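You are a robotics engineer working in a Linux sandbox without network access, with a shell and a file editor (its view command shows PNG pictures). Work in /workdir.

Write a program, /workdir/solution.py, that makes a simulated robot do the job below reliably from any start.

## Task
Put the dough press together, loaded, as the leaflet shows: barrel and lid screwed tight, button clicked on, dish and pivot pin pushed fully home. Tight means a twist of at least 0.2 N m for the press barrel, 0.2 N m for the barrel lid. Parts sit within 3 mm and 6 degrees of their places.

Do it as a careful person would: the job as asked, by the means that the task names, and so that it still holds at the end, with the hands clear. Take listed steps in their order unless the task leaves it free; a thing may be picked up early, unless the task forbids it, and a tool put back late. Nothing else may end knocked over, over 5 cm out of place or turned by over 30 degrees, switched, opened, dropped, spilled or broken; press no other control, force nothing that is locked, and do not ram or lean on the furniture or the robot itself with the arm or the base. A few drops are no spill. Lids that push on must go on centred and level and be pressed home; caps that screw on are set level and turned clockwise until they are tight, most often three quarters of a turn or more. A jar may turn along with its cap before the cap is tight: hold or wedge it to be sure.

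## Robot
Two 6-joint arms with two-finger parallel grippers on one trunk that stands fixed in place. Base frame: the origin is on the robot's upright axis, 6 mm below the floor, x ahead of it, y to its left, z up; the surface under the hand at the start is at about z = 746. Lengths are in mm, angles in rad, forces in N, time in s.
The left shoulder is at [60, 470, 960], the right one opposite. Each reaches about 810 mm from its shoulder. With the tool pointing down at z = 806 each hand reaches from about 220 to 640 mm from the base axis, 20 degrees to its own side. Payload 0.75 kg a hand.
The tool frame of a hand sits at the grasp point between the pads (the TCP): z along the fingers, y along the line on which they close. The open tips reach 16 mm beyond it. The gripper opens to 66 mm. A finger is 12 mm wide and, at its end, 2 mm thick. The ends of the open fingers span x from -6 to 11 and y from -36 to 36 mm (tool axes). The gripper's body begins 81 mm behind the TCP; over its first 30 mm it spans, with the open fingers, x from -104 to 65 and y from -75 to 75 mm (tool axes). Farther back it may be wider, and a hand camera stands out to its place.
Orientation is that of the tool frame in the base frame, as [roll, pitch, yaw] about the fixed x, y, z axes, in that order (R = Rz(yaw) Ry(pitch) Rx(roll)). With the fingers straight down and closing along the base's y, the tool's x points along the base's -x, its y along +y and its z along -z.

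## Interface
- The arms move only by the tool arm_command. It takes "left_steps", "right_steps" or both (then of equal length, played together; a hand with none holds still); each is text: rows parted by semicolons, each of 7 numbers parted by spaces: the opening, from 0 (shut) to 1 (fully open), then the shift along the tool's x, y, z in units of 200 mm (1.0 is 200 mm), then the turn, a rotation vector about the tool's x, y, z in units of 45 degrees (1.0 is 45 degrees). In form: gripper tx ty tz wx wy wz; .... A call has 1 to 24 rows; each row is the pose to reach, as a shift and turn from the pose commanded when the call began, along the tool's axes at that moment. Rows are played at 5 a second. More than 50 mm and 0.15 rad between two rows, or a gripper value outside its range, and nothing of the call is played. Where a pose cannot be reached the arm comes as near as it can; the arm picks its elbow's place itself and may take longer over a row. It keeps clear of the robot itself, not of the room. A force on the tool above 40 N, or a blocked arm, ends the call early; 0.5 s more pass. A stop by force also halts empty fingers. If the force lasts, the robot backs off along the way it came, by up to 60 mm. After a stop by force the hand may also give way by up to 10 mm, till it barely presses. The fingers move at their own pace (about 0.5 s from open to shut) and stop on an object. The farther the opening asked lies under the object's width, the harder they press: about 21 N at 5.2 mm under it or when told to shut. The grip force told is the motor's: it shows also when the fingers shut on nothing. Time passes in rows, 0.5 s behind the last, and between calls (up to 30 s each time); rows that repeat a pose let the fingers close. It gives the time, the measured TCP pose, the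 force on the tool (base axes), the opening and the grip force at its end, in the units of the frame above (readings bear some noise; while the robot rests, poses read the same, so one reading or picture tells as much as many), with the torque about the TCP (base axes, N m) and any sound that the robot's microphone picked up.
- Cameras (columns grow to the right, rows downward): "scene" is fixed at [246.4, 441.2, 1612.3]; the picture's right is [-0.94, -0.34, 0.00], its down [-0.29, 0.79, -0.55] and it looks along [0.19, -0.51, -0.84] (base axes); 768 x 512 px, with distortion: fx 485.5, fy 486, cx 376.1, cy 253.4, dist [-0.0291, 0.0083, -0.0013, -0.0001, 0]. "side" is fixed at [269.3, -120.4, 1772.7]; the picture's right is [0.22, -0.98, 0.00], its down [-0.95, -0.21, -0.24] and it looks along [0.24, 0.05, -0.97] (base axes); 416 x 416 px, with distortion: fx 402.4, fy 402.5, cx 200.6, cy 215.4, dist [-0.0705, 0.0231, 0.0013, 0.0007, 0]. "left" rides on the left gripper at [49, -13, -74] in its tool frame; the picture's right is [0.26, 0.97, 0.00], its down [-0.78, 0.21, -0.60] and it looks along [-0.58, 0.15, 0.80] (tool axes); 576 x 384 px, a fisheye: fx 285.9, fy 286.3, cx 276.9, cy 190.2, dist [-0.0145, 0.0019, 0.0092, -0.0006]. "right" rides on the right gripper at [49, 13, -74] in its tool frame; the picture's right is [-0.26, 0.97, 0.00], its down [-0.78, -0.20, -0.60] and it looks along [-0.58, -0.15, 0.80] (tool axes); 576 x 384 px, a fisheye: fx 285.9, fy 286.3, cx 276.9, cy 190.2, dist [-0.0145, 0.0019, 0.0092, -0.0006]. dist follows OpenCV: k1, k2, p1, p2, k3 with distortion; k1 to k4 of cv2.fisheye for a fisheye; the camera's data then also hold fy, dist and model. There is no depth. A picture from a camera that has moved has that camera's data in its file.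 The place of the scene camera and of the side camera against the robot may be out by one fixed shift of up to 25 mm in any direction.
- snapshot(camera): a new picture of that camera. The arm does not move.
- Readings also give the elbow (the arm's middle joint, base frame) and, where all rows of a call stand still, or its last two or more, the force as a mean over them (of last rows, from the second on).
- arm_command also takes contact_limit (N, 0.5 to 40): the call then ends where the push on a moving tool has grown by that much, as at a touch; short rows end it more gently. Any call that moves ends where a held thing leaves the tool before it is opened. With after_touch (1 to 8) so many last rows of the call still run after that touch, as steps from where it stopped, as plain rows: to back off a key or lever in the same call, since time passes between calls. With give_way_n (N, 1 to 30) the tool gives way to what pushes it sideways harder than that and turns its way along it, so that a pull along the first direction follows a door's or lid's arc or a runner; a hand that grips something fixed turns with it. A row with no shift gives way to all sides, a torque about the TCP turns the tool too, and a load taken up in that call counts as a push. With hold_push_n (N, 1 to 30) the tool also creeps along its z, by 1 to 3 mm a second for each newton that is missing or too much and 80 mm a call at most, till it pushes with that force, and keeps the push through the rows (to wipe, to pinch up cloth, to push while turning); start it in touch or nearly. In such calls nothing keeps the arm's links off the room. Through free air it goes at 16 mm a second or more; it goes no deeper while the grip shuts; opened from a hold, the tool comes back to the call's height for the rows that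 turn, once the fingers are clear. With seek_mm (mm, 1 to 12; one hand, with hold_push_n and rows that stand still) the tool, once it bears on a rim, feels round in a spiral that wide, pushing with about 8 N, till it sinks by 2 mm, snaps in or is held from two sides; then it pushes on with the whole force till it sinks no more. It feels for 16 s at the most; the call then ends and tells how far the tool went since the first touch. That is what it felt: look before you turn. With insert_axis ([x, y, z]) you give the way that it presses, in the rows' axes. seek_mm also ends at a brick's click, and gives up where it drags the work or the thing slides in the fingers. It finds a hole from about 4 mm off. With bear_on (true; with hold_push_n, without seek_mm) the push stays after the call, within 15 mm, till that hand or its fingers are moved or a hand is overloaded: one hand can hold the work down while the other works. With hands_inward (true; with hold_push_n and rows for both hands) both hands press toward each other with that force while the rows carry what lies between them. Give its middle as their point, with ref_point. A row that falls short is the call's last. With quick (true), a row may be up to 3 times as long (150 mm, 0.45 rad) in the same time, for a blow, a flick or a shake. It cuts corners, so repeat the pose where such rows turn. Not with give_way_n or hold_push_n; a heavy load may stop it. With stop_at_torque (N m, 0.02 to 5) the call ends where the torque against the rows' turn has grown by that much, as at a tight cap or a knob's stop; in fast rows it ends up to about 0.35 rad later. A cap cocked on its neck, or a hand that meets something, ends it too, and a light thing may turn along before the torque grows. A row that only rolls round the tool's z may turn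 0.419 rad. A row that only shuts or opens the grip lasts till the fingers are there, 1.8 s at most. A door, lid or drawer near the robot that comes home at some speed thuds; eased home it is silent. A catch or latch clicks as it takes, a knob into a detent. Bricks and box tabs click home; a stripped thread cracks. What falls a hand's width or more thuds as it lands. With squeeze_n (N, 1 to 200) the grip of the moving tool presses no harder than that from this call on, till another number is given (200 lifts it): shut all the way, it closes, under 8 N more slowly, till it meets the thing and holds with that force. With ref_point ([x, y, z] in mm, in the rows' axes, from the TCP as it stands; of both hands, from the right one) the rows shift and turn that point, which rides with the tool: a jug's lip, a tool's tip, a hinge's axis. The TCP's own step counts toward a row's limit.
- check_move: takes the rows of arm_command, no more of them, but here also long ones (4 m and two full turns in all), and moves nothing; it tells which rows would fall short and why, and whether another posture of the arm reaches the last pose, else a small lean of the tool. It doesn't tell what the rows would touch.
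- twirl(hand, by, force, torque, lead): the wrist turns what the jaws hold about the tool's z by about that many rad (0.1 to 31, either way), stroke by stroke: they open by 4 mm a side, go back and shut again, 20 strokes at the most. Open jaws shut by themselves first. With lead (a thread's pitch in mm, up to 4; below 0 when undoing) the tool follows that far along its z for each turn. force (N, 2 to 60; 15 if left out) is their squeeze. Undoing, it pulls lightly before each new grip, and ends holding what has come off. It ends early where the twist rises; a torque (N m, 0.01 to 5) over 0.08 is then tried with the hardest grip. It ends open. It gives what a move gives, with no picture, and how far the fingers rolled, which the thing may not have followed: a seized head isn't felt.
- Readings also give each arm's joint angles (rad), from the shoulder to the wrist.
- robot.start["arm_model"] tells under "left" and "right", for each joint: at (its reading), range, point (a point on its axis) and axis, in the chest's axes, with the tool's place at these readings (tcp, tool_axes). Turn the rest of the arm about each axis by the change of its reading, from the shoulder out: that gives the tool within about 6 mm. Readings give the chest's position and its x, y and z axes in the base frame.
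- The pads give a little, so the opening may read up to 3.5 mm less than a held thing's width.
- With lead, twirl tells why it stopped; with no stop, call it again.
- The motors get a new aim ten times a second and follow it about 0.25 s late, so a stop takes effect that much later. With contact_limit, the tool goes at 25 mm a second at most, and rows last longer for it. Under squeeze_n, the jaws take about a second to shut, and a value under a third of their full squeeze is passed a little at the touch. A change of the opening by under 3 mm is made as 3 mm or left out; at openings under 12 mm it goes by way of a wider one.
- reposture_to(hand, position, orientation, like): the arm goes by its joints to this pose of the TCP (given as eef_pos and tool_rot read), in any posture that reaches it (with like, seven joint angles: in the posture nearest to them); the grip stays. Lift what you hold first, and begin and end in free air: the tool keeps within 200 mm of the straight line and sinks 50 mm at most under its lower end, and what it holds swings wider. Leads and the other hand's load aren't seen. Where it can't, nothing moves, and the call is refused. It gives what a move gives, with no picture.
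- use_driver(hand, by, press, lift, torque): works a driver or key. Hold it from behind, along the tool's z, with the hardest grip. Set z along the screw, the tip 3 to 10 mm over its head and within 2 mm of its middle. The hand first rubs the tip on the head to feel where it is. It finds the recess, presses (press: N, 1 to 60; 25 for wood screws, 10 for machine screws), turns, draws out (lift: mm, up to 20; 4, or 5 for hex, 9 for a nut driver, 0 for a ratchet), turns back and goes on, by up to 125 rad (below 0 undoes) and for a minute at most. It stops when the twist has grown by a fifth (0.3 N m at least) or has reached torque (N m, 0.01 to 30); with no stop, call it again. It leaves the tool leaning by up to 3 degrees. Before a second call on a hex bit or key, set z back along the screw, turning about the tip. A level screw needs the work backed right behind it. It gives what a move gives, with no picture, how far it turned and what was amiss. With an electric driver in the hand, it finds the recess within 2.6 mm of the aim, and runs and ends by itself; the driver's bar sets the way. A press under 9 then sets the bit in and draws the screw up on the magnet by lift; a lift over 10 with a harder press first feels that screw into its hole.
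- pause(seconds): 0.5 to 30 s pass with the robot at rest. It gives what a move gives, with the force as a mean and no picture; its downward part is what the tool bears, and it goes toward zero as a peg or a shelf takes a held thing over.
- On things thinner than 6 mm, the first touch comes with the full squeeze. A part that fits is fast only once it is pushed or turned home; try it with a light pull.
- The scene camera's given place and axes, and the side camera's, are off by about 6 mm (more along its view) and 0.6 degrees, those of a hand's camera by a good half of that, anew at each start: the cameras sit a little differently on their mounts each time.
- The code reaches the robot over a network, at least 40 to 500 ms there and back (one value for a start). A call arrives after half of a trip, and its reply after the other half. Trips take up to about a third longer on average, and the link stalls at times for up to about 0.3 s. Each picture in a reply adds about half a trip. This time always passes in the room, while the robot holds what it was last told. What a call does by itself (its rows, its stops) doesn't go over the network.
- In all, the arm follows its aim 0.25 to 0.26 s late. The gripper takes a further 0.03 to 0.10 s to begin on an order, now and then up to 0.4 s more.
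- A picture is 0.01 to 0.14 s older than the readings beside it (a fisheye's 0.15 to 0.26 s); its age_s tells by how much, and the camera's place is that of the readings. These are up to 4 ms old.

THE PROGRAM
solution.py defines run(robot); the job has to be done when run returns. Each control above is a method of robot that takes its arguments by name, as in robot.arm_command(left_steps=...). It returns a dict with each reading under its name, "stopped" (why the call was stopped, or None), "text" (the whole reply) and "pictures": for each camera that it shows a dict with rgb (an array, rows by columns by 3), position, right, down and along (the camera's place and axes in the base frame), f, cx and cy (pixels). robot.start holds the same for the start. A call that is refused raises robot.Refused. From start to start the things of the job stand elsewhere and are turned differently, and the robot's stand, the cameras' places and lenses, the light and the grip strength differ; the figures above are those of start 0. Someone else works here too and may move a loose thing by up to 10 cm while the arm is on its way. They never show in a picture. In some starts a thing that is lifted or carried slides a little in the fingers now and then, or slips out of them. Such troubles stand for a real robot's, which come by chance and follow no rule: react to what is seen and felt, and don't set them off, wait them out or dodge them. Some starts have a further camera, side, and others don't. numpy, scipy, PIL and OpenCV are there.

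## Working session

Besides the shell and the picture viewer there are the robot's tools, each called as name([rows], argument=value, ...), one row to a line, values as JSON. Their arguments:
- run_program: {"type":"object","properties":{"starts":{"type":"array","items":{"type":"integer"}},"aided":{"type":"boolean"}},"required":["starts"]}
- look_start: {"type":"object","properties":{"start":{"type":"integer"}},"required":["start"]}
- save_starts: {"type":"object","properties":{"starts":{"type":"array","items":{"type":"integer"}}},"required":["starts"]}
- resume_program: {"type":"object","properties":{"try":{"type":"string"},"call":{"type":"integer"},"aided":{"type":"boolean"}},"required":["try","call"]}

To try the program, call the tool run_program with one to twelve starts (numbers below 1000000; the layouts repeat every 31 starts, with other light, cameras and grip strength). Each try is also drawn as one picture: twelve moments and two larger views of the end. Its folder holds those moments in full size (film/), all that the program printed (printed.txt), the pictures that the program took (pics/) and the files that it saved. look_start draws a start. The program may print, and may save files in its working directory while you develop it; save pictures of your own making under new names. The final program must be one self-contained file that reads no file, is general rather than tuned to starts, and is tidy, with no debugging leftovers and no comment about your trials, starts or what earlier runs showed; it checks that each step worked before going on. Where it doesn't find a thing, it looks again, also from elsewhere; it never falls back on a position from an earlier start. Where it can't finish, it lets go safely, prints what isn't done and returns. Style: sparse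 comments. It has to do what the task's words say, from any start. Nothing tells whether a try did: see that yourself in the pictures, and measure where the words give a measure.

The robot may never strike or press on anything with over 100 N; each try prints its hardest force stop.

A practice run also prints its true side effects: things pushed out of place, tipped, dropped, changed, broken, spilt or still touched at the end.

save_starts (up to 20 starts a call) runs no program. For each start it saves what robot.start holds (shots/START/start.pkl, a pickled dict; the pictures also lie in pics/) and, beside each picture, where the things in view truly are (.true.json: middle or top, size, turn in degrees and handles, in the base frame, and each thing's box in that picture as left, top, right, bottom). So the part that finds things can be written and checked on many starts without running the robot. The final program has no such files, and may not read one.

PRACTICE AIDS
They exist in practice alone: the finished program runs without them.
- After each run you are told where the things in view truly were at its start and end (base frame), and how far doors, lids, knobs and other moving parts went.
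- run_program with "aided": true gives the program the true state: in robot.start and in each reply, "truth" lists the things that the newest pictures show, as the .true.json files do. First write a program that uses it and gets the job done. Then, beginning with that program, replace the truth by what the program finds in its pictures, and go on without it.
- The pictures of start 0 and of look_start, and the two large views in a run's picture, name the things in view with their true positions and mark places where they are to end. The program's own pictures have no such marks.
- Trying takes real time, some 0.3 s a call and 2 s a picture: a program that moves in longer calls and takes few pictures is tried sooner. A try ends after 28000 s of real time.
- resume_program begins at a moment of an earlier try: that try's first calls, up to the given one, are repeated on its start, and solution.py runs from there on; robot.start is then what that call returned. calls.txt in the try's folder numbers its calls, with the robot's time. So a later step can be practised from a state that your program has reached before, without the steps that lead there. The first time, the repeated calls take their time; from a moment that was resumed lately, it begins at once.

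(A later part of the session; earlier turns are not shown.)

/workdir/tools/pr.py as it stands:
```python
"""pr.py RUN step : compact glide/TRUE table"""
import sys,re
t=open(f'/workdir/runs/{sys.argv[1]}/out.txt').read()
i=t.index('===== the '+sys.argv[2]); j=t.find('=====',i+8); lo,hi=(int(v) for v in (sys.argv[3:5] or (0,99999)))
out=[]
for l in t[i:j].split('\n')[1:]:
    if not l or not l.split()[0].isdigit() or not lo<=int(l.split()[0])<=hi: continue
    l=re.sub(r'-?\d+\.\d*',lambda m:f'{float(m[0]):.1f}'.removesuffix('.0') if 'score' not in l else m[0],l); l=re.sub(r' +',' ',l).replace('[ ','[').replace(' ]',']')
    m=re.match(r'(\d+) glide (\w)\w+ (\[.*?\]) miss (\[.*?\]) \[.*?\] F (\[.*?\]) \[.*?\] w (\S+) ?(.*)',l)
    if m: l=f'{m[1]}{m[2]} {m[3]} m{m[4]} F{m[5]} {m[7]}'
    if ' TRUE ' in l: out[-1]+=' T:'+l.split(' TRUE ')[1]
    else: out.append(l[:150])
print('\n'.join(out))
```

resume_program(try="027_start2", call=592, aided=true)

```text
start 2: the program ran to its end; ended at 1238 s after 35 calls; force stops 0; side effects: none; picture: runs/034_start2/film.png
truly, at the start (base frame, mm): dough press stand middle [506.0, 50.0, 850.0], turned -79.0 degrees; catch dish middle [509.0, 222.0, 756.0], turned -85.0 degrees; noodle die middle [361.0, 18.0, 755.0], turned -51.0 degrees; dough roll middle [627.0, 330.0, 772.0], turned -107.0 degrees; plunger middle [425.0, -95.0, 776.0], turned -1.0 degrees; press lever middle [646.0, -95.0, 759.0], turned -97.0 degrees; pivot pin middle [559.0, -219.0, 761.0], turned -120.0 degrees; press barrel middle [668.0, 106.0, 776.0], turned 60.0 degrees; barrel lid middle [357.0, -194.0, 757.0], turned 122.0 degrees; thrust button middle [361.0, 188.0, 756.0], turned 142.0 degrees; pin cradle middle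 [556.0, -219.0, 755.0], turned -119.0 degrees; pink tray middle [422.0, -498.0, 762.0], turned -93.0 degrees
truly, at the end (base frame, mm): dough press stand middle [415.0, 26.0, 850.0], turned -58.0 degrees; catch dish middle [389.0, 37.0, 771.0], turned 122.0 degrees; plunger middle [408.0, 48.0, 893.0], turned -29.0 degrees; press lever middle [646.0, -95.0, 759.0], turned -97.0 degrees; pivot pin middle [559.0, -219.0, 761.0], turned -120.0 degrees; press barrel middle [408.0, 48.0, 848.0], turned -109.0 degrees; barrel lid middle [408.0, 48.0, 889.0], turned -64.0 degrees; thrust button middle [408.0, 48.0, 922.0], turned 174.0 degrees; pink tray middle [422.0, -498.0, 762.0], turned -93.0 degrees; blue tiffin tin middle [625.0, -413.0, 768.0], turned -3.0 degrees; tiffin lid middle [617.0, -572.0, 761.0], turned -93.0 degrees; pin cradle middle [556.0, -219.0, 755.0], turned -119.0 degrees; dough saucer middle [627.0, 330.0, 754.0], turned -107.0 degrees
FAILED KeyError()
```

```bash
cd /workdir; grep -E "PEEK|RESUME|heard" $(ls -d runs/0*_start2 | tail -1)/out.txt | sed 's/\.00//g'
```

```text
0 RESUME screw_lid_on 1185.50 1185.50 2.80
621 PEEK start t 1229.80 tool 205.27 F [ 2.1 -2.8  5. ] plunger 120 button 171 
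623 PEEK 42 t 1234 tool 212.74 F [-2.8  4.1 -3.8] plunger 117 button 167 snap
626 PEEK end t 1237.50 tool 244.25 F [-9.7 10.5 -4.3] plunger 118 button 167 
```

```bash
cd /workdir; for s in 1 2 3 5 6 10; do echo "--- $s"; grep -E "TROUBLE" runs/027_start$s/out.txt | sed 's/; the commanded pose is now the measured one//; s/the .* arm stopped: //' | cut -c1-190; done; python3 tools/pr.py 027_start3 lever 558 630 | grep -v travel | cut -c1-140 | head -70
```

```text
--- 1
162 TROUBLE Trouble('the die is not where it was') seat_die>lower>fetch>pick>take_hold
--- 2
193 TROUBLE Trouble('the die does not go in') seat_die>lower>feed
--- 3
229 TROUBLE Stopped('stopped in row 2 (right hand): the force on the tool passed its limit at 40 N (the readings are from after the stop)') screw_barrel_on>lower>fetch>set_aside>set_down>tra
232 TROUBLE Stopped('stopped in row 5 (right hand): the force on the tool passed its limit at 40 N (the readings are from after the stop)') back_off>set_down>travel>follow>send
576 TROUBLE Trouble('a pose is beyond the left arm') lay_lever_in>fetch>pick>take_hold>glide
659 TROUBLE Trouble('the lever is not in its place') lay_lever_in>offset_seen>unfit
737 TROUBLE Trouble('the lever does not go in') lay_lever_in>feed
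823 TROUBLE Trouble('the lever does not go in') lay_lever_in>feed
873 TROUBLE Trouble('the lever is not where it was') lay_lever_in>fetch>pick>take_hold
943 TROUBLE Trouble('the lever is not in its place') lay_lever_in>offset_seen>unfit
--- 5
381 TROUBLE Trouble('the barrel does not go in') screw_barrel_on>lower>feed
742 TROUBLE Stopped('stopped in row 3 (left hand): the force on the tool passed its limit at 44 N (the readings are from after the stop)') click_button_on>poke>press_home>glide>follow>send
--- 6
59 TROUBLE Stopped('stopped in row 11 (left hand): the held thing left the tool') place_stand>set_aside>set_down>travel>follow>send
163 TROUBLE Stopped('stopped in row 5 (left hand): the held thing left the tool') slide_dish_in>fetch>pick>glide>follow>send
273 TROUBLE Stopped('stopped in row 6 (left hand): the held thing left the tool') screw_barrel_on>lower>fetch>pick>glide>follow>send
--- 10
558 DRAW lever right [-55 95.3 0] cost 5.8
562 fit ['lever'] score 0.95 n 189 moved [-2.44 0.73 1.17] [-0.1 -0.01 -0.32]
563r [624.7 -112.6 805.1] m[-0.1 -0.3 -0.9] F[-12.4 -6.6 3.4] 
564r [637.3 -111.5 776.8] m[-0 -0.1 -0.7] F[-14.7 -6.9 2.7] 
565r [640.5 -111.2 769.4] m[0.8 -0.7 2] F[-15 -6.7 4.5] 
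566 grip right 0 11.8 23.8 
567r [585.5 -15.9 770.4] m[4.8 -1.7 4.5] F[-10 -9.3 6.3] 
569 grip right 30.2 29.8 0.2 
570r [572.7 -18.4 817] m[1 0.3 1.6] F[9.5 6.2 -4.1] 
570 FETCH lever left tilt -42 cost 4.7 seat 1 0.1
573 fit ['lever'] score 0.99 n 207 moved [8.6 2.18 1.89] [0.01 -0.23 -1.34]
574l [597.1 66.4 809.3] m[-0.8 1.4 -1] F[-15.3 8.8 2.2] 
575 fit ['lever'] score 0.94 n 209 moved [0.05 -0.11 -0.08] [-0.09 -0.42 0.04]
576l [597.1 66.3 803.2] m[-2.2 1.5 -4.7] F[-14.5 9 2.5] 
576 TROUBLE Trouble('a pose is beyond the left arm') lay_lever_in>fetch>pick>take_hold>glide
577l [588.7 64.3 813.4] m[1.1 0.7 -0.3] F[17 -8.6 -3.5] 
578r [380 -440 977.9] m[0.4 -0.2 0.7] F[8.8 1 1.5] 
581 fit ['stand'] score 0.85 n 639 moved [0.4 0.37 -0.28] [-0.02 -0.11 0.32]
581 calibration 0.6 [1.7 -0.4 0.2 -4.3 -0.4 -5 0 -0.1 -0.4 -0 -0 0.1 -0.7 0.1 0 -0] [399.3 64.9 747.8 -170.3]
583 fit ['stand'] score 0.80 n 485 moved [-0.22 -0.69 -0.34] [-0.32 -0.09 0.1]
583 calibration 1.7 [1.7 -0.3 0.2 -4.3 -0.4 -5 0 -0.1 -0.2 -0 -0.2 0.1 -0.8 0.1 0 -0] [399.2 64.8 747.7 -170.2]
586 fit ['stand'] score 0.82 n 448 moved [-0.1 0.62 -0.41] [-0.17 0.04 -0.]
586 calibration 0.5 [1.1 1.1 -0.9 -3.9 0.2 -4.8 -0 -0.1 0.5 0.3 -0.2 0.2 -0.2 0.1 -0.5 -0] [399.1 65 747.7 -170.2]
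588 fit ['stand'] score 0.76 n 551 moved [-0.18 -0.06 0.59] [-0.03 0.27 0.12]
588 calibration 1.1 [1.1 1.2 -0.9 -3.9 0.2 -4.8 -0 -0.1 0.5 0.3 -0.1 0.2 -0.2 0.1 -0.5 -0] [399 64.9 747.8 -170.2]
613 fit ['lever'] score 0.77 n 168 moved [0.64 0.18 -0.17] [-0.05 -0.11 0.08]
613 fit ['lever'] score 0.75 n 159 moved [0.82 -1.36 -2.08] [0.08 -0.11 0.08]
613 fit ['lever'] score 0.81 n 177 moved [0.13 -0.46 -0.53] [-0.02 -0.04 0.27]
613 LOCATE lever [597.14 74.24] merit 0.58 score 0.78 others []
613 fit ['cradle'] score 0.72 n 132 moved [0.22 -0.01 -0.53] [-0.12 -0.06 -1.9]
613 fit ['cradle'] score 0.79 n 174 moved [-1.13 0.23 0.27] [0.02 -0.11 1.58]
613 fit ['cradle'] score 0.81 n 166 moved [-1.81 0.41 0.21] [-0.08 -0.09 0.83]
613 LOCATE cradle [536.79 -104.37] merit 0.48 score 0.78 others []
613 fit ['pin'] score 0.80 n 47 moved [-0.35 0.48 -0.23] [0. -0.01 -1.37]
613 fit ['pin'] score 0.77 n 43 moved [0.89 -0.84 0.06] [0. -0.01 -0.76]
613 fit ['pin'] score 0.78 n 46 moved [-0.31 -0.14 -0.48] [0. -0. -2.03]
613 LOCATE pin [536.32 -101.69] merit 0.45 score 0.78 others []
613 DRAW lever left [-30.3 17.5 0] cost 1.7
615 fit ['lever'] score 0.98 n 199 moved [-0.69 -0.18 -0.07] [-0.03 -0.09 -0.13]
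616l [582.9 88.3 812.6] m[0.5 -0.3 -0.8] F[-12 8.9 1.5] 
617l [589.9 88.8 782.4] m[-0.5 -0.2 0.8] F[-12.5 7.5 1.8] 
618l [591.7 88.9 774.6] m[-0.6 -0.2 -0.1] F[-12.3 7.6 2.6] 
619 grip left 0 11.5 23.4 
620l [561.4 106.4 775.6] m[0.1 1.5 -1.1] F[11.1 -8.3 -5.1] 
622 grip left 30.2 30.7 0 
623l [550.6 107.6 817.6] m[0.6 1.7 -0.3] F[9.7 -5.8 -3.7] 
623 FETCH lever left tilt 30 cost 1.2 seat 0.4 0.1
626 fit ['lever'] score 0.64 n 158 moved [1.74 1.47 -2.93] [0.26 0.4 -0.02]
627l [568.3 90.9 803.3] m[0.7 -0.7 2.3] F[-4.8 1.9 1.4] 
628l [568.3 90.9 772.3] m[-0.2 0.7 -1.4] F[-13.4 6.3 3] 
629l [568.3 90.9 764.3] m[0.3 0.2 -1.1] F[7.8 -3 8.7] 
630 grip left 0 11.5 24 
```

```bash
cd /workdir && wc -l src/*.py && ls runs | tail -20
```

```text
   115 src/a_math.py
   215 src/b_solids.py
    39 src/c_hand.py
   222 src/d_track.py
   174 src/e_arm.py
    55 src/f_calibration.py
    86 src/g_parts.py
   102 src/h_bench.py
    97 src/i_sight.py
   154 src/ia_survey.py
   182 src/j_handling.py
   306 src/k_steps.py
   187 src/l_stand.py
    69 src/m_run.py
    80 src/y_debug.py
  2083 total
025_start1
025_start10
025_start3
025_start4
025_start5
025_start6
026_start4
027_start1
027_start10
027_start2
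027_start3
027_start5
027_start6
028_start2
029_start2
030_start2
031_start2
032_start2
033_start2
034_start2
```

```bash
cd /workdir && cat src/k_steps.py src/m_run.py
```

```text
# ---------------------------------------------------------------- fitting a part to the press

SEATS = {DISH: shift(0, -23.6, 16.1), DIE: shift(z=65.3), BARREL: shift(z=100), DOUGH: shift(z=80), PLUNGER: shift(z=120.5),
         LID: shift(z=133), BUTTON: shift(z=169.3), LEVER: PIVOT @ inv(LEVER_HOLE), PIN: PIVOT @ rz(np.pi / 2) @ shift(-5)}
# Offsets from the seat, in the stand's frame: where the part is brought to, where it meets the press, where it is let go.
WAYS = {thing: np.outer(heights, UP) for thing, heights in (
    (DIE, (34, 4, 0)), (BARREL, (48, 18, 4)), (DOUGH, (88, 58, 30)), (PLUNGER, (48, 18, 0)), (LID, (75, 45, 4)),
    (BUTTON, (39, 9, 0)), (LEVER, (50, 21, 0)))}
WAYS[DISH] = np.array([(0, -78, 38), (0, -66, 3), (0, -18, -2)])
WAYS[PIN] = np.array([(0, -55, 20), (0, -34, 0), (0, 0, 0)])
POKES = {DISH: pinches((0, -62, 11), (90, 270), TILTS[:3]), BUTTON: pinches((0, 0, 21), range(0, 360, 15), TILTS[:2])}
FLIP, INWARD = rx(np.pi), np.array([0., 1., 0.])


def seating(bench, thing):
    """Gives a function of arm and grasp that tells the cost of seating the part, and the tool pose there."""
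    ends, known = [np.eye(4)] + [FLIP] * (thing is BARREL and bench.either_end), {}
    seats = np.concatenate([bench.stand @ SEATS[thing] @ end @ thing.twins for end in ends])

    def seated(arm, grasp):
        if (arm, id(grasp)) not in known:
            known[arm, id(grasp)] = best_tool(bench, arm, thing, grasp, seats, WAYS[thing] @ bench.stand[:3, :3].T)
        return known[arm, id(grasp)]
    return seated


def fetch(bench, thing):
    """Picks the part up with a grasp that suits its seat, if need be by way of a better place on the table.

    Gives the arm, and the seat turned as suits that arm.
    """
    seated = seating(bench, thing)
    least = min(seated(*each)[0] for each in itertools.product(bench.arms, thing.grasps))
    for patience in (4, 8, 16, 99, 99):
        takes = grips(bench, thing, bench.loose[thing])
        cost, *take = min(((cost + 2 * seated(*take[:2])[0], *take) for cost, *take in takes), key=first, default=[np.inf])
        if cost < 2 * least + patience:
            arm, grasp, _ = take
            note('FETCH', thing.name, arm.side, 'tilt', deg(np.arctan2(grasp[2, 0], -grasp[2, 2])), 'cost', cost, 'seat', seated(arm, grasp)[0], least)  #D
            pick(bench, thing, *take)
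            return arm, inv(bench.stand) @ seated(arm, grasp)[1] @ inv(grasp)
        try:
            if takes:
                set_aside(bench, thing, [(LANE, bench.stand)], (320, 0), lambda *grip: 2 * (seated(*grip)[0] - least))
            else:
                draw_nearer(bench, thing)
        except Blocked:
            if cost == np.inf or thing not in bench.loose:
                raise
    raise Blocked(f'no way to bring the {thing.name} to its place')


def sight(bench, arm):
    """Measures the held part and the press in one picture; gives the stand's pose as this arm must take it here."""
    view = View(bench, arm)
    if arm.held:
        view.find_held()
    for spread in ((1.5, 1.5, 1.5, .35, .35, .35), (6, 6, 2, .4, .4, 4)):
        fit = view.find_press(spread)
        if fit.score > .5:
            return fit.world
    raise Trouble('the stand is not where it was')


def line_up(bench, arm, seat):
    """Brings the held part to rest just short of where it meets the press; gives the tool pose that would seat it."""
    start, entry, end = WAYS[arm.held]
    back = unit(entry - end)
    bench.travel(arm, carrying(arm, bench.stand @ moved(seat, start)))
    arm.haven = carrying(arm, bench.stand @ moved(seat, entry + 14 * back))
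    arm.glide(arm.haven, 6, .6)
    for gap in (9, 4):
        stand = sight(bench, arm)
        arm.glide(carrying(arm, stand @ moved(seat, entry + gap * back)), 2, .6)
    arm.glide(carrying(arm, stand @ moved(seat, entry + 2 * back)), 2, .6)
    tell(arm.held)  #D
    return carrying(arm, stand @ seat)


FEELERS = np.concatenate([np.zeros((1, 3)), circle(5, 1.6)[[0, 2, 4, 1, 3]], circle(7, 3)[[0, 3, 6, 2, 5, 1, 4]]])


def feed(arm, tool, way, tip, enough):
    """Advances the held part along the way till it is enough mm short of the tool pose; where it catches, it tries beside."""
    tip, across = place(arm.hold, tip), swing(UP, way)

    def offset():
        miss = place(arm.tool(), tip) - place(tool, tip)
        return -miss @ way, miss - (miss @ way) * way

    deepest, aside, trim, feelers = offset()[0], np.zeros(3), np.zeros(3), list(FEELERS)
    while deepest > enough:
        arm.glide(moved(tool, aside + trim - way * max(deepest - 6, enough - 5)), 2)
        short, beside = offset()
        note('feed', short, beside, aside); tell(arm.held)  #D
        if short > max(deepest - 1.5, enough):
            if not feelers:
                raise Trouble(f'the {arm.held.name} does not go in')
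            trim = np.clip(trim + .6 * (aside - beside), -2.5, 2.5)
            aside = place(across, feelers.pop(0))
            arm.glide(moved(tool, aside + trim - way * (short + 3)), 3)
        deepest = min(deepest, short)


def press_home(arm, way, firmness, most):
    """Pushes on till the tool stays firmness mm behind its aim, or something snaps."""
    start = arm.tool(arm.aim)
    for depth in np.arange(2.5, most, 2.5):
        behind = -arm.glide(moved(start, way * depth), 2) @ way
        tell(*[arm.held] * bool(arm.held))  #D
        if behind > firmness or 'snap' in arm.heard:
            break


def poke(bench, thing, way, short, *effort):
    """Pushes a part that is short mm from its seat home with the fingertips."""
    offsets = np.array([30 * UP, 0 * UP, 8 * way]) - (short + 8) * way
    cost, arm, touch = min(((best_tool(bench, arm, thing, touch, [bench.stand @ SEATS[thing]], offsets @ bench.stand[:3, :3].T)[0], arm, touch)
                            for arm, touch in itertools.product(bench.arms, POKES[thing])), key=first)
    if cost == np.inf:
        raise Blocked(f'the {thing.name} is out of reach')
    arm.opening, touch = OPEN / 2, SEATS[thing] @ touch
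    bench.travel(arm, bench.stand @ moved(touch, offsets[0]))
    stand, arm.opening = sight(bench, arm), thing.width / 3
    for offset in (offsets[1] + 12 * UP, offsets[1], -3 * way):
        arm.glide(stand @ moved(touch, offset), 4, .3)
    press_home(arm, stand[:3, :3] @ way, *effort)
    snapped = 'snap' in arm.heard
    arm.glide(stand @ moved(touch, -8 * way), 4)
    arm.glide(arm.haven, 10, .3)
    return snapped


def offset_seen(bench, thing, spread, tilts=(50, 40, 30)):
    """Looks at a fitted part from beside the column; gives by how much it is shifted and tilted off its seat."""
    def askew(arm, azimuth):
        return abs(np.cos(arm.bearing(bench.stand[:, 3]) + rad(azimuth) - heading(bench.stand))) + abs(azimuth) / 100

    seat, sides = bench.fitted[thing], sorted(itertools.product(bench.arms, (0, -20, 20, -40, 40)), key=lambda side: askew(*side))
    views = (view for tilt in tilts for arm, azimuth in sides
             for view in views_of(bench, place(bench.stand @ seat, thing.middle), [(azimuth, tilt, 200)], [arm]))
    for view in itertools.islice(views, 3):
        stand = view.find(STAND.shape, bench.stand, (4, 4, 2, .4, .4, 4), shift(20, 0, 60), [STAND])
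        fit = view.find(thing.shape, stand.world @ seat, spread, frame(seat.T, thing.middle), [thing])
        if stand.score > .55 and fit.score > .5:
            bench.calibration.disturb(2, .03)
            bench.calibration.update(view.arm, stand)
            pose = inv(stand.world) @ fit.world
            note('SEEN', thing.name, place(pose - seat, thing.middle), deg(untwist(pose @ inv(seat))[3:]), fit.score); tell(thing, STAND)  #D
            return place(pose - seat, thing.middle)
    unfit(bench, thing)


def unfit(bench, thing, offset=(0, 0, 0)):
    bench.loose[thing] = bench.stand @ moved(bench.fitted.pop(thing), offset)
    raise Trouble(f'the {thing.name} is not in its place')


def let_go(bench, arm, seat, way=None):
    thing = arm.held
    bench.fitted[thing] = seat @ rz(heading(arm.grasp @ arm.hold) if thing is DIE else 0)
    release(arm, thing.opening, way)
    tell(thing)  #D


def lower(bench, thing, enough):
    """Sets a round part down along the press's axis, unless it is there already."""
    if thing not in bench.fitted:
        arm, seat = fetch(bench, thing)
        feed(arm, line_up(bench, arm, seat), -UP, UP * seat[2, 2] * thing.points[:, 2].min(), enough)
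        let_go(bench, arm, seat)


def screwing(bench, height):
    """The cost, the arm and the tool's pose in the stand's frame halfway through a stroke."""
    options = [(arm, aimed(UP * height, rad(azimuth), 0)) for arm in bench.arms for azimuth in (0, 180)]
    return min(((strain(arm, bench.stand @ moved(rz(rad([40, -40, 0])) @ tool, np.outer([0, 0, 30], UP))).max(), arm, tool)
                for arm, tool in options), key=first)


def tighten(arm):
    """Raises the twist little by little; gives the most that it came to."""
    twists = []
    while len(twists) < 7 and max(twists, default=0) < .42:
        arm.send([arm.order + np.eye(6)[5] * .03] * 2)
        twists.append(arm.moment[2])
    note('TIGHTEN', np.array(twists), arm.width)  #D
    return max(twists)


def screw(bench, thing, rise):
    """Turns a part that stands rise mm proud clockwise, stroke by stroke; tells whether it came tight."""
    _, arm, middle = screwing(bench, place(SEATS[thing], thing.points)[:, 2].max() + 8)
    arm.opening = OPEN
    bench.travel(arm, bench.stand @ shift(z=rise + 30) @ middle)
    arm.glide(bench.stand @ shift(z=rise + 22) @ middle, 5, .4)
    stand, tight = sight(bench, arm), False
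    start = stand @ rz(rad(40)) @ middle
    arm.glide(shift(z=rise + 10) @ start, 12, .4)
    for height in np.arange(rise, -2.6, -.55):
        arm.settle(shift(z=max(height, 0)) @ start, 14)
        arm.grip(0)
        if not thing.fills(arm.width):
            raise Trouble(f'the grip missed the {thing.name}')
        try:
            arm.follow([arm.aim + np.eye(6)[5] * rad(angle) for angle in range(4, 81, 4)], stop_at_torque=.2)
            note('stroke', arm.moment, arm.width)  #D
            tight = arm.moment[2] > .2 and tighten(arm) > .28
        except Stopped:
            tight = tighten(arm) > .28
        tell(thing, STAND)  #D
        if tight:
            break
        arm.relax()
        arm.grip(OPEN)
    release(arm, OPEN)
    return tight


# ---------------------------------------------------------------- the steps of the leaflet

def slide_dish_in(bench):
    if DISH not in bench.fitted:
        arm, seat = fetch(bench, DISH)
        tool = line_up(bench, arm, seat)
        for offset in ((0, -54, -2), WAYS[DISH][2]):
            arm.glide(moved(tool, bench.stand[:3, :3] @ offset), 4)
        let_go(bench, arm, seat)
    for firmness in (4, 7, 10):
        poke(bench, DISH, INWARD, 22, firmness, 2 * firmness + 8)
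        if abs(offset_seen(bench, DISH, (2, 6, 1, .5, .5, 2), (15, 28, 5))[1:]).max() < 1.3:
            return
    raise Trouble('the dish does not go home')


def seat_die(bench):
    lower(bench, DIE, 1.5)
    offset = offset_seen(bench, DIE, (1.5, 1.5, 2, 1.5, 1.5, 20), (12, 22, 2))
    if norm(offset) > 2.5:
        unfit(bench, DIE, offset)


def screw_barrel_on(bench):
    """Only one end takes the thread; where the barrel turns freely, it is turned over."""
    for _ in range(2):
        lower(bench, BARREL, 7.5)
        rise = offset_seen(bench, BARREL, (1, 1, 6, 1, 1, .1))[2]
        if screw(bench, BARREL, np.clip(rise, 0, 8)):
            offset = offset_seen(bench, BARREL, (1, 1, 3, 1, 1, .1))
            return
        bench.loose[BARREL], bench.either_end = bench.stand @ SEATS[BARREL] @ FLIP, False
        del bench.fitted[BARREL]
    raise Trouble('the barrel does not come tight')


def load_dough(bench):
    lower(bench, DOUGH, 34)


def insert_plunger(bench):
    lower(bench, PLUNGER, 4)
    offset = offset_seen(bench, PLUNGER, (1, 1, 8, 2, 2, .1))
    if offset[2] > 6:
        unfit(bench, PLUNGER, offset)


def screw_lid_on(bench):
    lower(bench, LID, 6.5)
    if not screw(bench, LID, 5.5):
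        raise Trouble('the lid does not come tight')
    offset = offset_seen(bench, LID, (1, 1, 3, 1, 1, .1))


def click_button_on(bench):
    if BUTTON not in bench.fitted:
        arm, seat = fetch(bench, BUTTON)
        feed(arm, line_up(bench, arm, seat), -UP, (0, 0, 0), 4)
        press_home(arm, -UP, 22, 36)
        note('SNAP', arm.heard)  #D
        snapped = 'snap' in arm.heard
        let_go(bench, arm, seat)
        if not snapped:
            offset_seen(bench, BUTTON, (1.5, 1.5, 3, 2, 2, .1))
            note('POKED', poke(bench, BUTTON, -UP, 5, 34, 50))
    offset = offset_seen(bench, BUTTON, (1.5, 1.5, 3, 2, 2, .1))


def lay_lever_in(bench):
    if LEVER not in bench.fitted:
        arm, seat = fetch(bench, LEVER)
        tool, way = line_up(bench, arm, shift(-2) @ seat), bench.stand[:3, 0]
        feed(arm, tool, -UP, LEVER_HOLE[:3, 3], 8)
        for along, height in ((2, 3), (5, 2), (6, 0), (5, -3)):
            arm.glide(moved(tool, way * along + UP * height), 2)
        let_go(bench, arm, seat)
    offset = offset_seen(bench, LEVER, (3, .7, 2, .3, 2, 1))


def push_pin_home(bench):
    if PIN not in bench.fitted:
        arm, seat = fetch(bench, PIN)
        way = bench.stand[:3, 1]
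        feed(arm, line_up(bench, arm, seat), way, (25, 0, 0), 2)
        press_home(arm, way, 5, 9)
        let_go(bench, arm, seat, 20 * UP - 20 * way)
    offset = offset_seen(bench, PIN, (.7, 4, .7, 1, .1, 1), (5, 18, 30))
# ---------------------------------------------------------------- the whole job

STEPS = {'placing the stand': place_stand, 'the dish': slide_dish_in, 'the die': seat_die, 'the barrel': screw_barrel_on,
         'the dough': load_dough, 'the plunger': insert_plunger, 'the lid': screw_lid_on, 'the button': click_button_on,
         'the lever': lay_lever_in, 'the pin': push_pin_home}


def wake(bench):
    for arm in bench.arms[::-1]:
        mounted = find_mount(arm, Picture(bench.robot.start['pictures'][arm.side]))
        arm.restart(arm.solve(aimed((340, -440 * arm.sign, bench.table + 315), 0, 0)))
        note('mount', mounted)  #D
        if not mounted:
            find_mount(arm, View(bench, arm).picture)


def take_stock(bench):
    """Measures the stand with both arms, seeking it anew where it has gone, and then finds the loose things."""
    for _ in range(4):
        if all(measure_stand(bench, [arm], 2 if bench.ground else 5) for arm in bench.arms):
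            return look_around(bench)
        bench.calibration.disturb(25, .2, find_stand(bench) @ inv(bench.stand))
    raise Trouble('the stand cannot be measured')


def back_off(bench):
    """Brings the hands into free air, and puts down what they carry."""
    for arm in bench.arms:
        if arm.held and not arm.held.fills(arm.width):
            arm.held = None
        if not arm.held and arm.opening == 0 and arm.width > 4:
            arm.relax()
            arm.grip(min(OPEN, arm.width + 18))
        if arm.haven is not None:
            arm.glide(arm.haven, 6)
    for arm in bench.arms:
        if arm.held:
            set_down(bench, arm, find_spot(bench, arm.held, [(0, arm, arm.grasp)], [(LANE, bench.stand)], (320, 0))[1])


def attempt(bench, step, fresh):
    for left in range(6)[::-1]:
        try:
            if fresh:
                back_off(bench)
                take_stock(bench)
            return step(bench)
        except (Trouble, bench.robot.Refused) as trouble:
            note('TROUBLE', repr(trouble), where(trouble))  #D
            fresh = True
            if not left:
                raise


def run(robot):
    bench, left = Bench(robot), list(STEPS)
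    try:
        wake(bench)
        while left:
            note('=====', left[0])  #D
            attempt(bench, STEPS[left[0]], bench.ground is None)
            left.pop(0)
    except (Trouble, robot.Refused) as trouble:
        print(f'Gave up because {trouble}. Not done: {", ".join(left)}.')
        with contextlib.suppress(Trouble, robot.Refused):
            back_off(bench)
    for arm in bench.arms:
        with contextlib.suppress(Trouble, robot.Refused):
            bench.park(arm)
```

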